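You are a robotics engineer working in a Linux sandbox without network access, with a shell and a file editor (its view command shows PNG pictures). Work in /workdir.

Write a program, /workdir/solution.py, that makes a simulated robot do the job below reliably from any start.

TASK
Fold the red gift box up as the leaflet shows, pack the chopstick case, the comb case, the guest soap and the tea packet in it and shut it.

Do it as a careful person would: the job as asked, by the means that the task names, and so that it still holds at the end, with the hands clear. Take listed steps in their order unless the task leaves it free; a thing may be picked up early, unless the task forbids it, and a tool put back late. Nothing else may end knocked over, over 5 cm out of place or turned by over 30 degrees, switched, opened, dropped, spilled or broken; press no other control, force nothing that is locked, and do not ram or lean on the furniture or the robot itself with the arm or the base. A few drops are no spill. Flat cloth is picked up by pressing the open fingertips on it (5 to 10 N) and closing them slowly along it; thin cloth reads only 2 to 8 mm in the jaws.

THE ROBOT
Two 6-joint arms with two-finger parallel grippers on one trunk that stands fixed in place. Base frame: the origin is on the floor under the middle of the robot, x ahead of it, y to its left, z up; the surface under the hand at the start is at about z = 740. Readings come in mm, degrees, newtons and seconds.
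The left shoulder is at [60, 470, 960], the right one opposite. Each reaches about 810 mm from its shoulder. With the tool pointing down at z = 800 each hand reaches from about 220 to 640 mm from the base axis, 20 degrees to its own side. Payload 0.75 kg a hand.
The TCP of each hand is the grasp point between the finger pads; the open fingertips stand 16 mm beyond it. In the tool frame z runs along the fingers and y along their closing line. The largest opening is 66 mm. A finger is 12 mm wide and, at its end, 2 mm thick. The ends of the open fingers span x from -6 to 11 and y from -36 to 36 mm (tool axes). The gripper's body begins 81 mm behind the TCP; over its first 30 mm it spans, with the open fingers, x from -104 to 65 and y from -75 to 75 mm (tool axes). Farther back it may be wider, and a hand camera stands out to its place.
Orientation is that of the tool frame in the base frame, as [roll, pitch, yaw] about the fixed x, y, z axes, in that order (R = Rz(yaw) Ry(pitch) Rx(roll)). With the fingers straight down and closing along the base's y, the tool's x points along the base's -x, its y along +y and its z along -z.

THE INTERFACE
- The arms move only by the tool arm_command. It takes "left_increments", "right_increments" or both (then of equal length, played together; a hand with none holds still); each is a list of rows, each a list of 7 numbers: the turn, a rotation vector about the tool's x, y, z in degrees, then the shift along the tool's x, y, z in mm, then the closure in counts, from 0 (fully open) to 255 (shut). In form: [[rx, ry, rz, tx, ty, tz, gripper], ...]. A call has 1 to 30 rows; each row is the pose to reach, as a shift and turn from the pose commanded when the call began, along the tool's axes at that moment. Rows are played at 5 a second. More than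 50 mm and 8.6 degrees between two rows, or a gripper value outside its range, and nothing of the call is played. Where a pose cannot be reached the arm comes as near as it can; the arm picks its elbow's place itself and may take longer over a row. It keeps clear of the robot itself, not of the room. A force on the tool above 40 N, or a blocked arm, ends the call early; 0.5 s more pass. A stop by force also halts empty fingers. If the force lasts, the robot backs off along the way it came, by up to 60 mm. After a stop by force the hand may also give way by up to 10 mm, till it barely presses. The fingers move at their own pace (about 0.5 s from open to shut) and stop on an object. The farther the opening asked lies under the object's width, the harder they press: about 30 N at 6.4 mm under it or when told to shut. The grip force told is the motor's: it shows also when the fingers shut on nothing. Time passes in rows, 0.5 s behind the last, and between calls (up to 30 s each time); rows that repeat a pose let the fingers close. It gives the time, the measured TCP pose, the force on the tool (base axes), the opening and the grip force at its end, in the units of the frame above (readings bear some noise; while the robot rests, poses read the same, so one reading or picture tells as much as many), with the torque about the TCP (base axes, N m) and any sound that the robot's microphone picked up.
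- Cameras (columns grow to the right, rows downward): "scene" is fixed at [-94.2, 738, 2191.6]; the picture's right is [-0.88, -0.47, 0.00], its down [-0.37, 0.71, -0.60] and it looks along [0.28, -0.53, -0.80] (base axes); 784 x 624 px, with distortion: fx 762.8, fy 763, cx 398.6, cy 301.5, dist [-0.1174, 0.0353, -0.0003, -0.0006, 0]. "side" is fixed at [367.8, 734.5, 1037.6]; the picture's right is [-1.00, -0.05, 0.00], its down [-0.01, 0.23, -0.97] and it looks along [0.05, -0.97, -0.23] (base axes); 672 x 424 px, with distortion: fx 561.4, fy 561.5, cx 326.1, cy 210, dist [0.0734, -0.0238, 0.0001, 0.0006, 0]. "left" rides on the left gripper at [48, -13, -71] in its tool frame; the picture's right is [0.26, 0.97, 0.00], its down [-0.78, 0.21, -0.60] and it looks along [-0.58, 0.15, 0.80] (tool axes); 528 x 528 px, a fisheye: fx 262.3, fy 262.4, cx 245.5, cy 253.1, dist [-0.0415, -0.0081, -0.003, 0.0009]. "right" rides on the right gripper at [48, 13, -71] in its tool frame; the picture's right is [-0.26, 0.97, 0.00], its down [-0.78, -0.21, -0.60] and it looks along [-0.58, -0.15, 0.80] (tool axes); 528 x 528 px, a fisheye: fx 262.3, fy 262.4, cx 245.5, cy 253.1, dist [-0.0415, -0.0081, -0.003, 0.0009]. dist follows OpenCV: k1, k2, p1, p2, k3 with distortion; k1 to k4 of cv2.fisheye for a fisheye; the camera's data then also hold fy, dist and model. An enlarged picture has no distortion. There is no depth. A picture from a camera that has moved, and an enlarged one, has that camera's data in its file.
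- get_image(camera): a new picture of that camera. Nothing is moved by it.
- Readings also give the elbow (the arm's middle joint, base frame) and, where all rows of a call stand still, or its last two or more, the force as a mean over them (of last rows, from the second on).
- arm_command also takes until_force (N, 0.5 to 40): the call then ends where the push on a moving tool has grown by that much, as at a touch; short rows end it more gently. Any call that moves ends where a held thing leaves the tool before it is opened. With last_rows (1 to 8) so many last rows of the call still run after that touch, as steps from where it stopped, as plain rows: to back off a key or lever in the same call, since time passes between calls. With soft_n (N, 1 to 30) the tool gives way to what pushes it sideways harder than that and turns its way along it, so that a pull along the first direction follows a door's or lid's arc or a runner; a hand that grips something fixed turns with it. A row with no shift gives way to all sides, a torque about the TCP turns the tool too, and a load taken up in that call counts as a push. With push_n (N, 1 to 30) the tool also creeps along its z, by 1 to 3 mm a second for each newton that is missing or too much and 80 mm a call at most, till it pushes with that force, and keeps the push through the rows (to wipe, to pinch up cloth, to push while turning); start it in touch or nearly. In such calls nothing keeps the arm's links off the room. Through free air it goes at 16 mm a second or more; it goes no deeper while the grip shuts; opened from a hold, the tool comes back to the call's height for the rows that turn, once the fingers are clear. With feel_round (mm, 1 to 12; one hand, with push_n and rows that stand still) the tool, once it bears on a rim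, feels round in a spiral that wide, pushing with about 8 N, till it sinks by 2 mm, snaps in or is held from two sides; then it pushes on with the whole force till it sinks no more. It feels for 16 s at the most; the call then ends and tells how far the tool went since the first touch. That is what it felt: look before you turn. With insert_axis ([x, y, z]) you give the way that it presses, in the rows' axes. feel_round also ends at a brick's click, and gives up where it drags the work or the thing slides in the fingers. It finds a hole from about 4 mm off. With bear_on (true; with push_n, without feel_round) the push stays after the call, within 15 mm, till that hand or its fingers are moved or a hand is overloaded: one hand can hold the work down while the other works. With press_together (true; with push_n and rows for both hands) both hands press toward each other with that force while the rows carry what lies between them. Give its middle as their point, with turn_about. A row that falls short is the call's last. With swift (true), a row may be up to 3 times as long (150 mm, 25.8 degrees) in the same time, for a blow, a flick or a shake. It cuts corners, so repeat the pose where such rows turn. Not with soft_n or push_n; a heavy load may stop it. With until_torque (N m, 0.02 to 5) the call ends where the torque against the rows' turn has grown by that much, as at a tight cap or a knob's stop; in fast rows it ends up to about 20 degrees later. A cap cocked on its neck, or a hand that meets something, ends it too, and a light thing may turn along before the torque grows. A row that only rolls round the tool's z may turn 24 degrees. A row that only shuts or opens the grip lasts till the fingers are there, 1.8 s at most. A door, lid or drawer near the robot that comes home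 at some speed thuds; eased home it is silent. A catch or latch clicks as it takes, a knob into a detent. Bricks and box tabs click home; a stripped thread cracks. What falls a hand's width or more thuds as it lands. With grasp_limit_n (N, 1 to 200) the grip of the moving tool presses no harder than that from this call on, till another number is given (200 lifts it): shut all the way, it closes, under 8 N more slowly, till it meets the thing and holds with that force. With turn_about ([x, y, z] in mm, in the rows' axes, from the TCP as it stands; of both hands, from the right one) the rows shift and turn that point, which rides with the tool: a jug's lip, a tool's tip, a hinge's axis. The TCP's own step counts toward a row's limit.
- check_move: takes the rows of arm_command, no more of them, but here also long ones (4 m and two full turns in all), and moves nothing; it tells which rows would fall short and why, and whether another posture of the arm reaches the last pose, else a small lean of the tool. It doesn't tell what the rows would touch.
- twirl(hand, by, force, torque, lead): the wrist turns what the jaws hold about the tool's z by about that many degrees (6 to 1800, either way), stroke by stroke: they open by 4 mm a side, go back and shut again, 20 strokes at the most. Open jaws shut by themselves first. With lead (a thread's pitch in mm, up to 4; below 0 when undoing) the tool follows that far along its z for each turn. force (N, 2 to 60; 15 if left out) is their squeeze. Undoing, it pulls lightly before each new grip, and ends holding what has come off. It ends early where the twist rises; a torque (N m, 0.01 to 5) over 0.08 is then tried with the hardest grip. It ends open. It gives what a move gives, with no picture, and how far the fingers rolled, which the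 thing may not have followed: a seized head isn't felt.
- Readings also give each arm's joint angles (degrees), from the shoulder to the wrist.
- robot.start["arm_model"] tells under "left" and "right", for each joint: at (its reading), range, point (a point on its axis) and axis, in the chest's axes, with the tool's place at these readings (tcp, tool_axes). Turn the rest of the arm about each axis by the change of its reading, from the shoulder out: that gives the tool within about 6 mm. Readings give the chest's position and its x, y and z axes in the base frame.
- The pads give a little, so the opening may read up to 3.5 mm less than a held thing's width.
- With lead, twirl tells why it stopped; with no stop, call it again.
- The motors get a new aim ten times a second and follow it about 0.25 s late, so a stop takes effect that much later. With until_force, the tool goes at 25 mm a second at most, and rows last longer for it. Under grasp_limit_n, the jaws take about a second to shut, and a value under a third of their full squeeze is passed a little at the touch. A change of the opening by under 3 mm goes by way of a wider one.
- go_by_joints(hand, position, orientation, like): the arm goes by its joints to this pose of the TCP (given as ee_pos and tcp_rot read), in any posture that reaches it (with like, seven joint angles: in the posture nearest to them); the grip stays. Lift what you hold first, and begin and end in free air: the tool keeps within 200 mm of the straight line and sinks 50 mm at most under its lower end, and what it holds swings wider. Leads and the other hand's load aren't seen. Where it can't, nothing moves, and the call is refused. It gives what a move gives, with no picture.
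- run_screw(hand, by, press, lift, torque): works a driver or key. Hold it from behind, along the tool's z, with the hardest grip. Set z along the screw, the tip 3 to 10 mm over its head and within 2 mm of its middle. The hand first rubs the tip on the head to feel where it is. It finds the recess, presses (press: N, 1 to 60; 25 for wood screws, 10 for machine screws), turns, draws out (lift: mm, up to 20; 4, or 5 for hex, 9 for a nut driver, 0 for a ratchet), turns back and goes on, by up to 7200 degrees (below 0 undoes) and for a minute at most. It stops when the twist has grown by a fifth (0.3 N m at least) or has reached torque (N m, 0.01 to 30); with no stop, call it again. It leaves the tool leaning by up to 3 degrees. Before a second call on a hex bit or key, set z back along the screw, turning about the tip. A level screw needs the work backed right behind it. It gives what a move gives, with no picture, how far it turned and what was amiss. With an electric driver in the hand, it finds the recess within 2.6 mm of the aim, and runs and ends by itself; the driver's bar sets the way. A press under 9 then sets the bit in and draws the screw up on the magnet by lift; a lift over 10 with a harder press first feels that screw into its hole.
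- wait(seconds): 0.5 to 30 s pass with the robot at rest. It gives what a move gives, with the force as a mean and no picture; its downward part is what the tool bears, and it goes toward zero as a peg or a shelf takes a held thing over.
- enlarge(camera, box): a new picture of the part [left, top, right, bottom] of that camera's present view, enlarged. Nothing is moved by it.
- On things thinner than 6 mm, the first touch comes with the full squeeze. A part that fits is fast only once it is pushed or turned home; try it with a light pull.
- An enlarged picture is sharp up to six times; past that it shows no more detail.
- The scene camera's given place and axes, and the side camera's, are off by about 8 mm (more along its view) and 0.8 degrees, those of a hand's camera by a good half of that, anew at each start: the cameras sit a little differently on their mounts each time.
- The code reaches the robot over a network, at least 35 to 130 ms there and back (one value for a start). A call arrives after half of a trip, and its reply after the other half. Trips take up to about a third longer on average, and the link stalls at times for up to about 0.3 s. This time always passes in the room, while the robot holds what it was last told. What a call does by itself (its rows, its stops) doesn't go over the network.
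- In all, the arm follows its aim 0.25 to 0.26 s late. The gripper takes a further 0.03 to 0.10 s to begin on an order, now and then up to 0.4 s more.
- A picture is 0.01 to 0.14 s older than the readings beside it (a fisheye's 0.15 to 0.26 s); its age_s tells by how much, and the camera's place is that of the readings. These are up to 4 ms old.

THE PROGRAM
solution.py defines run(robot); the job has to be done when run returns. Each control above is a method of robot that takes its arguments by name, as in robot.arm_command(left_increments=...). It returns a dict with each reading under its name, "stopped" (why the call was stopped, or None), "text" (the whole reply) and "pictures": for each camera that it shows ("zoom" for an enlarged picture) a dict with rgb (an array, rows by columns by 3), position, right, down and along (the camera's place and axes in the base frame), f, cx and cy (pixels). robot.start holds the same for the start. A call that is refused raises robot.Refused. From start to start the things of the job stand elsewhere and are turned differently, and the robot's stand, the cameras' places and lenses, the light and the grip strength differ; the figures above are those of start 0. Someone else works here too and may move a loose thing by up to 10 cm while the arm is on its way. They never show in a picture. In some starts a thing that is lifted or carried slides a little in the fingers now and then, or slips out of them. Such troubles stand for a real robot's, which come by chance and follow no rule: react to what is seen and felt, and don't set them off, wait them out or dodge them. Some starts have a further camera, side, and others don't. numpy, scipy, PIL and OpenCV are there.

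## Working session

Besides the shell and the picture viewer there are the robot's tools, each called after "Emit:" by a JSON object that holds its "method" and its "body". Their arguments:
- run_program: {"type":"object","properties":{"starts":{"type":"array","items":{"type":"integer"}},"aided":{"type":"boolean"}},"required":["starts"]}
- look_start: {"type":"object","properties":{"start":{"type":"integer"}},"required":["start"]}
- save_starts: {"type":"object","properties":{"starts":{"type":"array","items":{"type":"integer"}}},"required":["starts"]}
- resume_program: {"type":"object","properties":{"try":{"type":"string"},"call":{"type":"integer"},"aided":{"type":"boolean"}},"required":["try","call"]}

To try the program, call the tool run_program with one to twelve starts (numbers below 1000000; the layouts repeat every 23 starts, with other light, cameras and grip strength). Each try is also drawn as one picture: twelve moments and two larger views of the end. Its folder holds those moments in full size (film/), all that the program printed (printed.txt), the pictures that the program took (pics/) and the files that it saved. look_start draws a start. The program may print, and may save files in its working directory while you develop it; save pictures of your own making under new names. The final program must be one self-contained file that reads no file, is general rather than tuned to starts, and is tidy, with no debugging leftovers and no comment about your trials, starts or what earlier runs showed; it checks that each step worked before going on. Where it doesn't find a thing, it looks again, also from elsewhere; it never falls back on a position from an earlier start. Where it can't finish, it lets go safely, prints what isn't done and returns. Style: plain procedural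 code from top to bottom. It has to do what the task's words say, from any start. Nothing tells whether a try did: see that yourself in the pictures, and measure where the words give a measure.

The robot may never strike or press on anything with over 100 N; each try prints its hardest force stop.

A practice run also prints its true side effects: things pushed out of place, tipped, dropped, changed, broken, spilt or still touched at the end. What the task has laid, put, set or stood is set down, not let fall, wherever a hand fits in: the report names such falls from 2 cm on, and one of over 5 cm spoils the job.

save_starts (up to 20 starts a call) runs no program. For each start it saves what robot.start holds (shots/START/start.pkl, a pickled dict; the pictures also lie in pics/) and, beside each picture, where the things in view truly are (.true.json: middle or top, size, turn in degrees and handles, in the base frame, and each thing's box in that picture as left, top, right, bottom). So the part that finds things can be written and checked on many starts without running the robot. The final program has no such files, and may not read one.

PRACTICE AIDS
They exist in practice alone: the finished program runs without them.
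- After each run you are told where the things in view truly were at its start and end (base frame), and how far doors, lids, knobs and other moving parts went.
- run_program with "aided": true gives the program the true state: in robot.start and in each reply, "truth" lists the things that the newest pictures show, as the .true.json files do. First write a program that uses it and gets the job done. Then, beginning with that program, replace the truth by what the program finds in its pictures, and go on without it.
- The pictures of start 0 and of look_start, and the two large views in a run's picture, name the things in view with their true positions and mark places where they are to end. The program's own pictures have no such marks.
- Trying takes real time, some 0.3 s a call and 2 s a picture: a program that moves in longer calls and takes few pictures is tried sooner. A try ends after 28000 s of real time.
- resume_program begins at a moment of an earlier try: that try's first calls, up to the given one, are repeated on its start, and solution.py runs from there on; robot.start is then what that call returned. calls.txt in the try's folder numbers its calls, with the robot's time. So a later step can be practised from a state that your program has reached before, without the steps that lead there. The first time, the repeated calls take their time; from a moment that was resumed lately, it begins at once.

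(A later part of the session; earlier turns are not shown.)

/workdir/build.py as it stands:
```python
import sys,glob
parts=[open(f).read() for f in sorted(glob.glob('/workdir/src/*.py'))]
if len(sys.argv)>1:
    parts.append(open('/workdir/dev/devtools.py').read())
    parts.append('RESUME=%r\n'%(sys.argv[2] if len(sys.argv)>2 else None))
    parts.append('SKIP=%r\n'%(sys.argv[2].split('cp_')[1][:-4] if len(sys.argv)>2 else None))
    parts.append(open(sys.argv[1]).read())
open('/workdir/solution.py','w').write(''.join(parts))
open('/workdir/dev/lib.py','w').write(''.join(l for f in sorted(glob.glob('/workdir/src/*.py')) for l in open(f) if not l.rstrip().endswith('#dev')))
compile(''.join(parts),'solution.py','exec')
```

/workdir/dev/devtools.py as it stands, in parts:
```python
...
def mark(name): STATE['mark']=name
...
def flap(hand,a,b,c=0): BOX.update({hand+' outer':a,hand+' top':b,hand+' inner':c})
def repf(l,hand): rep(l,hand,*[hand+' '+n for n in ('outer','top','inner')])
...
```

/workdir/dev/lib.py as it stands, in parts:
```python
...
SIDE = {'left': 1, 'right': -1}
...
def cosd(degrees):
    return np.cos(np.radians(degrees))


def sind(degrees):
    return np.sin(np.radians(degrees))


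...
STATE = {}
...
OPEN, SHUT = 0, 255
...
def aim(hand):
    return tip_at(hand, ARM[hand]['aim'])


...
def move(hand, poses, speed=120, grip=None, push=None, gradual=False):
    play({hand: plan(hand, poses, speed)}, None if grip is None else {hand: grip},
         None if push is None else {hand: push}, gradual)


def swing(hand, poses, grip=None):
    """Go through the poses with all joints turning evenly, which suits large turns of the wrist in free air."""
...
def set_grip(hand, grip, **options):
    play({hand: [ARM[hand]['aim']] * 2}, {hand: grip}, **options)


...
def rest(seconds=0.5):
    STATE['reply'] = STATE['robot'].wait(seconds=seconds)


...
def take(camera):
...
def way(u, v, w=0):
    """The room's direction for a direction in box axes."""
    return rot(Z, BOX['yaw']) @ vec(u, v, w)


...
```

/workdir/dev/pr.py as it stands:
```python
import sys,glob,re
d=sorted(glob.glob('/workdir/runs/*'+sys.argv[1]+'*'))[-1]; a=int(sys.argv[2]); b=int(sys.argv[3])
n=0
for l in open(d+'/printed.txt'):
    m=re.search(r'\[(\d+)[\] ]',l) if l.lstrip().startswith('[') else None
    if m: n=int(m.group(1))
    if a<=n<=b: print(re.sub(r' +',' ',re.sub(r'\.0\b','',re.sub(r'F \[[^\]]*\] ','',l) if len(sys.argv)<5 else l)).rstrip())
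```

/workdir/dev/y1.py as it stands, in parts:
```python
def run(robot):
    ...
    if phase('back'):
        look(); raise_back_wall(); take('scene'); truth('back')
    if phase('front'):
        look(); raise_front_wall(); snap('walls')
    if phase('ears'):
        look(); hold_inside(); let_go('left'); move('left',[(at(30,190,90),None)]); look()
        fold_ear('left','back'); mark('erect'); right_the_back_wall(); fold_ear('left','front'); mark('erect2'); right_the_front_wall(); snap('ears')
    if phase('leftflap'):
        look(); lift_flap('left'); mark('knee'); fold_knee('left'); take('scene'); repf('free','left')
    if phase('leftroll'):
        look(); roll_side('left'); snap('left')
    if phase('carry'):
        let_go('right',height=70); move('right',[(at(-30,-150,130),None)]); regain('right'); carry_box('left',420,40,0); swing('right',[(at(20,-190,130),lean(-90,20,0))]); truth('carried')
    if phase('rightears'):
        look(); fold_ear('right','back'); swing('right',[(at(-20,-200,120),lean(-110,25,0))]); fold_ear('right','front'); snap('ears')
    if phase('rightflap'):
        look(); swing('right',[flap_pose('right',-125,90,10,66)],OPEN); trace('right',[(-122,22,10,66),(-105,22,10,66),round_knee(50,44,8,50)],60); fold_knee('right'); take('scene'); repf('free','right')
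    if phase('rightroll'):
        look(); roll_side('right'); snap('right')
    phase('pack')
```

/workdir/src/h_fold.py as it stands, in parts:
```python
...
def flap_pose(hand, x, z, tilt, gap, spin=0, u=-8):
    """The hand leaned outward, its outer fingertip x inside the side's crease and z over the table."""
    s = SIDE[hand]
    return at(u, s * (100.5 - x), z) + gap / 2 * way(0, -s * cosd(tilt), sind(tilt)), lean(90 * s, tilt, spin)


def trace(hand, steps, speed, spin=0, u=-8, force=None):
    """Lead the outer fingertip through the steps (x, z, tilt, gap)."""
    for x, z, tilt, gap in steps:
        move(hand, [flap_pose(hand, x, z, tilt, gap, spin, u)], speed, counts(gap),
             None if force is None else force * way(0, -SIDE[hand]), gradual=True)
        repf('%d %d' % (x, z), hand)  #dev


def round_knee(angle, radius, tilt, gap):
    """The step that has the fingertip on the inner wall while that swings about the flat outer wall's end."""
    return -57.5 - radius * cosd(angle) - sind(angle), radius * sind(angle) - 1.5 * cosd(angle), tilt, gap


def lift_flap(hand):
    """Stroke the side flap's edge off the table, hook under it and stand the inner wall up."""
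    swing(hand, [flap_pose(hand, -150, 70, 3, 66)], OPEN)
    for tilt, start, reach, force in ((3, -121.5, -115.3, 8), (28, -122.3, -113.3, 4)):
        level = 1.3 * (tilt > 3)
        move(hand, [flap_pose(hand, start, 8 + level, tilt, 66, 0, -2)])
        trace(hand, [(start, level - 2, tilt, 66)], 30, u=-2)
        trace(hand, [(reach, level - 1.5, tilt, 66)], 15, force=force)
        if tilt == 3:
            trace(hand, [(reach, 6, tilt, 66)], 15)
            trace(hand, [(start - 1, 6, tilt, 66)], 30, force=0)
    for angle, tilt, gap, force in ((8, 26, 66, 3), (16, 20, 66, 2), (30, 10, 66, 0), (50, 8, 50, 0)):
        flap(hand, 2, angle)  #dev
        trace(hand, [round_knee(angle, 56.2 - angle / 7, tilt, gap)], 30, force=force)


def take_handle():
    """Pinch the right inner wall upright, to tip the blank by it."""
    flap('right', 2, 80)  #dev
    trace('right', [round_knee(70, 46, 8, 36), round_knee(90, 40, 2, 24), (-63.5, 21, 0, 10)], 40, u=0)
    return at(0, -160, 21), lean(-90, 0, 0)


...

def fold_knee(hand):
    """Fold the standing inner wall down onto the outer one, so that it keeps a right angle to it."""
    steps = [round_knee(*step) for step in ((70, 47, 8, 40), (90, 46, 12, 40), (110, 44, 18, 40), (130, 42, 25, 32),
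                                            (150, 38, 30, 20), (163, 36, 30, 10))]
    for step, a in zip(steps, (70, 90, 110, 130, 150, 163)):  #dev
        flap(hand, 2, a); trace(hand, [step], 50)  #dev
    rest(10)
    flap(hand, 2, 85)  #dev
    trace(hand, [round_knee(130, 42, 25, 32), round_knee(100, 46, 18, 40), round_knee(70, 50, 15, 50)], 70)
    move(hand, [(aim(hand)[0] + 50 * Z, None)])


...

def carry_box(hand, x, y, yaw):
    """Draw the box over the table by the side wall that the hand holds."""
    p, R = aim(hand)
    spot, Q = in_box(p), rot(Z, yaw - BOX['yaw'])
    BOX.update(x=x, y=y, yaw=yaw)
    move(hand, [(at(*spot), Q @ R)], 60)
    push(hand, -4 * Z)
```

```bash
cd /workdir
python3 - <<'E'
p='src/h_fold.py'; s=open(p).read()
a=s.index('def round_knee'); b=s.index('def take_handle')
s=s[:a]+'''def round_knee(angle, radius, tilt, gap):
    """The step that has the fingertip on the inner wall while that swings about the slightly raised outer wall's end."""
    return -56.5 - radius * cosd(angle) - sind(angle), 9 + radius * sind(angle) - 1.5 * cosd(angle), tilt, gap


def lift_flap(hand):
    """Stroke the side flap's edge off the table, hook under it and bend the inner wall up."""
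    swing(hand, [flap_pose(hand, -150, 70, 3, 66)], OPEN)
    for tilt, reach, force in ((3, -115.3, 8), (28, -113.3, 4)):
        level = 1.3 * (tilt > 3)
        move(hand, [flap_pose(hand, -127, 8 + level, tilt, 66, 0, -2)])
        trace(hand, [(-125, level - 2, tilt, 66)], 30, u=-2)
        trace(hand, [(reach, level - 1.5, tilt, 66)], 15, force=force)
        if tilt == 3:
            trace(hand, [(reach, 6, tilt, 66)], 15)
            trace(hand, [(-126, 6, tilt, 66)], 30, force=0)
    for step, force in (((-113, 8, 24, 66), 3), ((-112, 18, 16, 66), 3), ((-109, 30, 9, 66), 2), ((-102, 36, 8, 66), 0)):
        flap(hand, 8, step[1])  #dev
        trace(hand, [step], 30, force=force)
    flap(hand, 8, 60)  #dev
    trace(hand, [round_knee(50, 50, 8, 50), round_knee(70, 47, 8, 36)], 30)


'''+s[b:]
s=s.replace("trace('right', [round_knee(70, 46, 8, 36), round_knee(90, 40, 2, 24), (-63.5, 21, 0, 10)], 40, u=0)","trace('right', [round_knee(90, 40, 2, 24), (-63.5, 21, 0, 10)], 40, u=0)")
a=s.index('def fold_knee'); b=s.index('def carry_box')
s=s[:a]+'''def leave_flap(hand):
    flap(hand, 2, 40)  #dev
    trace(hand, [(-105, 34, 8, 50), (-120, 34, 8, 66)], 70)


def bend_knee(hand):
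    """Bend both creases of the wall's top well, and lift the outer wall so that a finger fits under it."""
    def clamp(outer, inner, r=38):
        return flap_pose(hand, -58 * cosd(outer) - r * cosd(inner), 58 * sind(outer) + r * sind(inner) + 2,
                         90 - inner, 0, 180)

    move(hand, [(aim(hand)[0] + 60 * Z, None)])
    swing(hand, [flap_pose(hand, -124, 95, 10, 66, 180)], OPEN)
    trace(hand, [(-122, 22, 10, 66), (-104, 24, 10, 66)], 70, 180)
    for st in ((50, 44, 10, 56), (70, 44, 10, 44), (90, 42, 12, 40), (112, 42, 14, 40), (90, 36, 4, 20)):  #dev
        flap(hand, 8, st[0] - 8)  #dev
        trace(hand, [round_knee(*st)], 40, 180)  #dev
    move(hand, [clamp(7, 90)], 30, SHUT, gradual=True)
    repf('shut', hand)  #dev
    move(hand, [clamp(0, 90)], 30)
    move(hand, [clamp(-3, 101)], 30, push=way(0, 3 * SIDE[hand], -12))
    repf('pressed', hand)  #dev
    rest(8)
    move(hand, [clamp(0, 100)], 20, push=np.zeros(3))
    repf('eased', hand)  #dev
    move(hand, [clamp(15, 98), clamp(30, 98), clamp(52, 100), clamp(22, 100)], 40)
    set_grip(hand, OPEN)


def roll_side(hand):
    """Stand the outer wall up with one finger and roll the inner wall down with the other."""
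    flap(hand, 18, 82); mark('under')  #dev
    trace(hand, [(-70, 12, 20, 66), (-55, 13, 22, 66)], 50, 180)
    for angle in (35, 50, 65, 78, 89):
        flap(hand, angle, 82); mark('outer')  #dev
        trace(hand, [(-53 * cosd(angle) - sind(angle), 53 * sind(angle) - cosd(angle), 27, 66)], 40, 180)
    flap(hand, 90, 90, 80); mark('roll')  #dev
    STATE['clicks'] = 0
    try:
        trace(hand, [(-2, 50, 27, 50), (-1, 38, 24, 50), (-1, 27, 15, 42), (-1, 17, 5, 30), (-1.5, 10, 0, 22),
                     (-3, 10, 0, 14)], 20, 180)
    except Stopped:
        pass
    set_grip(hand, SHUT)
    repf('shut', hand); print('clicks', STATE['clicks'])  #dev
    flap(hand, 90, 90, 90)  #dev


'''+s[b:]
open(p,'w').write(s)
p='dev/y1.py'; s=open(p).read()
s=s.replace("mark('knee'); fold_knee('left'); take('scene'); repf('free','left')","leave_flap('left'); mark('knee'); bend_knee('left'); take('scene'); repf('free','left')")
s=s.replace("swing('right',[flap_pose('right',-125,90,10,66)],OPEN); trace('right',[(-122,22,10,66),(-105,22,10,66),round_knee(50,44,8,50)],60); fold_knee('right');","bend_knee('right');")
open(p,'w').write(s)
E
python3 build.py dev/y1.py; python3 dry.py 9 | sed -n '/^leftflap/,$p' | grep -E ':|!!';  python3 build.py dev/y1.py /workdir/runs/047_start9/cp_leftflap.pkl
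```

```text
outer   !! right SPIN 164
roll Lrail/Rrail:9
carry Lrail/Rrail:15
right back ear 150 Rstrut/rightwing:2
right front ear 40   !! right PITCH 26
```

```bash
cd /workdir; ls; wc -l src/*.py dev/*.py
```

```text
build.py
dev
dry.py
pics
runs
sheet.py
shots
solution.py
src
start0
   108 src/a_kin.py
   208 src/b_arm.py
   107 src/c_model.py
   124 src/d_cam.py
    46 src/e_calib.py
    45 src/g_hold.py
   240 src/h_fold.py
     5 dev/b1.py
    12 dev/b2.py
     9 dev/b3.py
     9 dev/b4.py
    14 dev/b5.py
    13 dev/b6.py
    18 dev/base0.py
    42 dev/best.py
    83 dev/box.py
    41 dev/cam.py
    84 dev/devtools.py
    23 dev/e1.py
    36 dev/e2.py
    21 dev/e3.py
    62 dev/geo.py
    31 dev/kin.py
   852 dev/lib.py
    38 dev/m.py
    14 dev/mv.py
     7 dev/pr.py
    13 dev/t1.py
    38 dev/t2.py
    26 dev/t3.py
    10 dev/t4.py
    21 dev/t5.py
     8 dev/t6.py
    11 dev/t7.py
    30 dev/x1.py
    30 dev/x1_grasp_pitch.py
    27 dev/x2.py
    34 dev/x3.py
    31 dev/x4.py
    31 dev/x4_fork.py
    22 dev/x5.py
    22 dev/x6.py
    65 dev/x7.py
    35 dev/x8.py
    27 dev/x9.py
    31 dev/y1.py
  2804 total
```

```bash
cd /workdir; cat src/a_kin.py src/b_arm.py
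```

```text
import numpy as np
import cv2
from scipy.ndimage import map_coordinates
from scipy.optimize import least_squares
from scipy.spatial.transform import Rotation

# ---------------------------------------------------------------- geometry

X, Y, Z = np.eye(3)
TABLE = 740.0
SIDE = {'left': 1, 'right': -1}
OTHER = {'left': 'right', 'right': 'left'}
TIP = np.array([3.1, 0.0, 16.0])
FLANGE = np.array([[0, 0, 1], [0, 1, 0], [-1, 0, 0.0]])
LINKS = np.array([[0, 0, 0], [59.55, 0, 300], [200, 0, 0], [100, 0, 0], [104.7, 0, 0], [95, 0, 0]])
LIMITS = np.array([[-175, 175], [-104, 70], [2, 178], [-175, 175], [-105, 126], [-175, 175.0]])


class Failed(Exception):
    """A step that could not be done."""


class Stopped(Failed):
    """A move that the robot ended early."""


def vec(*values):
    return np.array(values, float)


def cosd(degrees):
    return np.cos(np.radians(degrees))


def sind(degrees):
    return np.sin(np.radians(degrees))


def unit(v):
    return v / (np.linalg.norm(v) + 1e-12)


def rot(axis, degrees):
    a = np.radians(degrees)
    x, y, z = axis
    k = np.array([[0, -z, y], [z, 0, -x], [-y, x, 0.0]])
    return np.eye(3) + np.sin(a) * k + (1 - np.cos(a)) * k @ k


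def turn(rotvec):
    return rot(unit(np.asarray(rotvec, float)), np.linalg.norm(rotvec))


def turn_vector(R):
    return Rotation.from_matrix(R).as_rotvec(degrees=True)


def tool(azimuth, tilt, spin):
    """Fingers down, spun about the vertical, then the wrist leaned by tilt toward the azimuth."""
    a = np.radians(azimuth)
    return rot((-np.sin(a), np.cos(a), 0), tilt) @ rot(Z, spin) @ np.diag([-1.0, 1, -1])


def drop(R):
    """How far the lowest corner of the shut fingertips lies under their middle."""
    return 5 * abs(R[2, 0]) + 1.5 * abs(R[2, 1])


def chain(hand, q):
    """TCP place and axes, joint places and joint axes for joint angles q."""
    p, R, points, axes = vec(60, 470 * SIDE[hand], 960), np.eye(3), [], []
    for axis, angle, link in zip((Z, Y, Y, X, Y, X), q - vec(0, 0, 90, 0, 0, 0), LINKS):
        points.append(p)
        axes.append(R @ axis)
        R = R @ rot(axis, angle)
        p = p + R @ link
    return p, R @ FLANGE, np.array(points), np.array(axes)


def solve_joints(hand, p, R, near):
    """Joint angles that put the TCP at p with axes R, or None when out of reach."""
    w = p - 199.7 * R[:, 2] - vec(60, 470 * SIDE[hand], 960)
    upper, d = np.hypot(59.55, 300), np.linalg.norm(w)
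    if d > upper + 299:
        return None
    bend = np.degrees(np.arctan2(300, 59.55))
    waist = np.degrees(np.arctan2(w[1], w[0]))
    shoulder = bend - np.degrees(np.arctan2(w[2], np.hypot(w[0], w[1]))
                                 + np.arccos((upper ** 2 + d * d - 9e4) / (2 * upper * d)))
    elbow = 270 - bend - np.degrees(np.arccos((upper ** 2 + 9e4 - d * d) / (600 * upper)))
    M = (rot(Z, waist) @ rot(Y, shoulder + elbow - 90)).T @ R @ FLANGE.T
    a, b, c = np.degrees([np.arctan2(M[1, 0], -M[2, 0]), np.arccos(np.clip(M[0, 0], -1, 1)),
                          np.arctan2(M[0, 1], M[0, 2])])
    options = [vec(waist, shoulder, elbow, a, b, c),
               vec(waist, shoulder, elbow, a % 360 - 180, -b, c % 360 - 180)]
    return min(options, key=lambda q: np.abs(q - near)[3:5].sum())


def gravity_torque(hand, q):
    p, R, points, axes = chain(hand, q)
    masses = ((1, points[1] + 0.69 * (points[2] - points[1]), 0.79),
              (2, points[2] + 0.52 * (points[3] - points[2]), 0.32),
              (3, (points[3] + points[4]) / 2, 0.41), (5, p + R @ vec(-12, 0, -108), 0.81))
    torque = np.zeros(6)
    for last, centre, mass in masses:
        arm = (centre - points[:last + 1]) / 1000
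        torque[:last + 1] += 9.81 * mass * (axes[:last + 1, 1] * arm[:, 0] - axes[:last + 1, 0] * arm[:, 1])
    return torque


# ---------------------------------------------------------------- moving the arms

STATE = {}
ARM = {}
OPEN, SHUT = 0, 255
GIVE = vec(0.15, 0.16, 0.13, 0.6, 0.35, 1.0)


def counts(gap):
    """The gripper's closure for an opening in mm."""
    return int(round(255 * (1 - gap / 66)))


def begin(robot):
    STATE.update(robot=robot, reply=robot.start, clicks=0)
    for hand in SIDE:
        ARM[hand] = dict(offset=np.zeros(6), shift=np.zeros(3), mount=np.zeros(6), grip=OPEN,
                         band=vec(0.15, 0.82, 0.45, 0.27, 0.28, 0.3), sag=vec(0, 0.16, 0.11, 0.3, 0.3, 0),
                         heading=np.zeros(6), push=np.zeros(3), rests=[], adrift=False)
        ARM[hand]['aim'] = ARM[hand]['sent'] = read_joints(hand)


def read_joints(hand):
    reply, s = STATE['reply'], -SIDE[hand]
    coarse = np.array(reply[hand + '_joint angles'], float)[[0, 1, 3, 4, 5, 6]] * vec(s, 1, 1, s, 1, s)
    R = Rotation.from_euler('xyz', reply[hand + '_tcp_rot'], degrees=True).as_matrix()
    fine = solve_joints(hand, np.array(reply[hand + '_ee_pos'], float), R, coarse)
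    return coarse if fine is None else np.clip(fine, coarse - 0.06, coarse + 0.06)


def tip_at(hand, q):
    """True place and axes of the fingertips for the joint readings q."""
    p, R = chain(hand, q + ARM[hand]['offset'])[:2]
    return p + R @ TIP + ARM[hand]['shift'], R


def tip(hand):
    return tip_at(hand, read_joints(hand))


def aim(hand):
    return tip_at(hand, ARM[hand]['aim'])


def joints_for(hand, p, R, near=None):
    """Joint readings at which the fingertips truly have that pose; None if there are none."""
    arm = ARM[hand]
    near = vec(0, 0, 90, 0, 60, 0) if near is None else near + arm['offset']
    q = solve_joints(hand, p - R @ TIP - arm['shift'], R, near)
    if q is None:
        return None
    q = q - arm['offset']
    return q if np.all((q > LIMITS[:, 0] + 2) & (q < LIMITS[:, 1] - 1.5)) else None


def jump(hand, p, R):
    """Go by the joints, which also makes the commanded pose known."""
    q = solve_joints(hand, p, R, vec(0, 0, 90, 0, 60, 0))
    angles = Rotation.from_matrix(R).as_euler('xyz', degrees=True)
    STATE['reply'] = STATE['robot'].go_by_joints(hand=hand, position=p.tolist(), orientation=angles.tolist(),
                                                 like=STATE['reply'][hand + '_joint angles'])
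    ARM[hand].update(sent=q, aim=read_joints(hand), heading=np.zeros(6), adrift=False)


def regain(hand):
    """In free air, make the commanded pose known again if a stop has changed it."""
    if ARM[hand]['adrift']:
        jump(hand, *chain(hand, ARM[hand]['sent'])[:2])


def plan(hand, poses, speed, count=None):
    """Joint rows along straight pieces through the poses (place, axes), at speed mm/s."""
    q = ARM[hand]['aim']
    p, R = tip_at(hand, q)
    knots, times = [(p, R)], [0.0]
    for p1, R1 in poses:
        R1 = R if R1 is None else R1
        seconds = max(np.linalg.norm(p1 - p) / min(speed, 150),
                      np.linalg.norm(turn_vector(R1 @ R.T)) / min(30, 0.6 * speed))
        p, R = np.asarray(p1, float), R1
        knots.append((p, R))
        times.append(times[-1] + seconds + 1e-6)
    rows = []
    for t in np.linspace(0, times[-1], (count or int(np.ceil(times[-1] * 5))) + 1)[1:]:
        k = min(np.searchsorted(times, t) - 1, len(times) - 2)
        (p0, R0), (p1, R1) = knots[k], knots[k + 1]
        s = (t - times[k]) / (times[k + 1] - times[k])
        q = joints_for(hand, p0 + s * (p1 - p0), turn(s * turn_vector(R1 @ R0.T)) @ R0, q)
        if q is None:
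            raise Failed('the %s hand cannot reach %s' % (hand, np.round(p1)))
        rows.append(q)
    return rows


def split_long_rows(commands):
    result = {hand: [] for hand in commands}
    last = {hand: np.r_[ARM[hand]['sent'], rows[0][6]] for hand, rows in commands.items()}
    for row in zip(*commands.values()):
        pieces = 1
        for hand, q in zip(commands, row):
            (p0, R0), (p1, R1) = chain(hand, last[hand][:6])[:2], chain(hand, q[:6])[:2]
            size = max(np.linalg.norm(p1 - p0) / 46, np.linalg.norm(turn_vector(R1 @ R0.T)) / 8)
            pieces = max(pieces, int(np.ceil(size)))
        for hand, q in zip(commands, row):
            result[hand].extend(np.linspace(last[hand], q, pieces + 1)[1:])
            last[hand] = q
    return result


def closures(start, end, count):
    """Closures for count rows, in even steps that are large enough for the fingers to take directly."""
    steps = int(np.clip(abs(end - start) // 13, 1, count))
    return start + (end - start) * np.ceil(np.linspace(0, steps, count + 1)[1:] - 1e-6) / steps


def play(rows, grips=None, pushes=None, gradual=False, **options):
    """Play joint rows {hand: rows}, each joint led by its friction and held up against its sag."""
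    count = max(len(r) for r in rows.values())
    commands = {}
    for hand, qs in rows.items():
        arm, commands[hand] = ARM[hand], []
        grip = (grips or {}).get(hand, arm['grip'])
        jaws, arm['grip'] = closures(arm['grip'] if gradual else grip, grip, count), grip
        forces = np.linspace(arm['push'], (pushes or {}).get(hand, arm['push']), count + 1)[1:]
        for q, arm['push'], jaw in zip(list(qs) + [qs[-1]] * (count - len(qs)), forces, jaws):
            p, R, points, axes = chain(hand, q)
            load = np.cross(axes, p + R @ TIP - points) @ arm['push'] / 1000
            arm['heading'] = np.clip(arm['heading'] + (q - arm['aim']) / 0.04, -1, 1)
            arm['aim'] = q
            lead = arm['heading'] * arm['band'] - arm['sag'] * gravity_torque(hand, q) + GIVE * load
            commands[hand].append(np.r_[q + lead, jaw])
    commands = split_long_rows(commands)
    for first in range(0, len(commands[hand]), 30):
        increments = {}
        for hand in rows:
            p0, R0 = chain(hand, ARM[hand]['sent'])[:2]
            increments[hand + '_increments'] = []
            for row in commands[hand][first:first + 30]:
                p, R = chain(hand, row[:6])[:2]
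                increments[hand + '_increments'].append(
                    [*turn_vector(R0.T @ R).tolist(), *(R0.T @ (p - p0)).tolist(), int(round(row[6]))])
                ARM[hand]['sent'] = row[:6]
        STATE['reply'] = STATE['robot'].arm_command(**increments, **options)
        STATE['clicks'] += sum(line.count('click') for line in STATE['reply']['text'].splitlines() if 'heard' in line)
        if STATE['reply']['stopped']:
            for hand in SIDE:
                q = read_joints(hand)
                ARM[hand].update(sent=q, aim=q, heading=np.zeros(6), push=np.zeros(3), adrift=True)
            raise Stopped(STATE['reply']['stopped'])


def move(hand, poses, speed=120, grip=None, push=None, gradual=False):
    play({hand: plan(hand, poses, speed)}, None if grip is None else {hand: grip},
         None if push is None else {hand: push}, gradual)


def swing(hand, poses, grip=None):
    """Go through the poses with all joints turning evenly, which suits large turns of the wrist in free air."""
    rows = [ARM[hand]['aim']]
    for p, R in poses:
        q = joints_for(hand, p, R)
        if q is None:
            raise Failed('the %s hand cannot reach %s' % (hand, np.round(p)))
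        count = max(np.abs(q - rows[-1]).max() / 7.5, np.linalg.norm(p - tip_at(hand, rows[-1])[0]) / 30)
        rows.extend(np.linspace(rows[-1], q, int(count) + 2)[1:])
    play({hand: rows[1:]}, None if grip is None else {hand: grip})


def move_both(paths, speed=120, grips=None):
    play({hand: plan(hand, poses, speed) for hand, poses in paths.items()}, grips)


def move_together(paths, speed):
    """Both hands set out and arrive at the same time."""
    count = max(len(plan(hand, poses, speed)) for hand, poses in paths.items())
    play({hand: plan(hand, poses, speed, count) for hand, poses in paths.items()})


def set_grip(hand, grip, **options):
    play({hand: [ARM[hand]['aim']] * 2}, {hand: grip}, **options)


def push(hand, force):
    """Lean on what the hand touches with this force, without going anywhere."""
    play({hand: [ARM[hand]['aim']] * 3}, None, {hand: force})


def withdraw(hand, distance, speed=120, grip=None):
    """Draw the hand back along its fingers."""
    p, R = aim(hand)
    move(hand, [(p - distance * R[:, 2], R)], speed, grip, np.zeros(3))


def note_rest(hand):
    """Learn the joints' friction and sag from where the arm has come to rest in free air."""
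    arm, q = ARM[hand], read_joints(hand)
    arm['rests'].append((arm['sent'] - q, arm['heading'].copy(), gravity_torque(hand, q)))
    lag, heading, torque = (np.array(v) for v in zip(*arm['rests']))
    for j in (0, 1, 2, 4):
        A = np.vstack([np.stack([heading[:, j], -torque[:, j]], 1), [[0.7, 0], [0, 2.0]]])
        b = np.r_[lag[:, j], 0.7 * arm['band'][j], 2.0 * arm['sag'][j]]
        arm['band'][j], arm['sag'][j] = np.linalg.lstsq(A, b, rcond=None)[0]


def rest(seconds=0.5):
    STATE['reply'] = STATE['robot'].wait(seconds=seconds)
```

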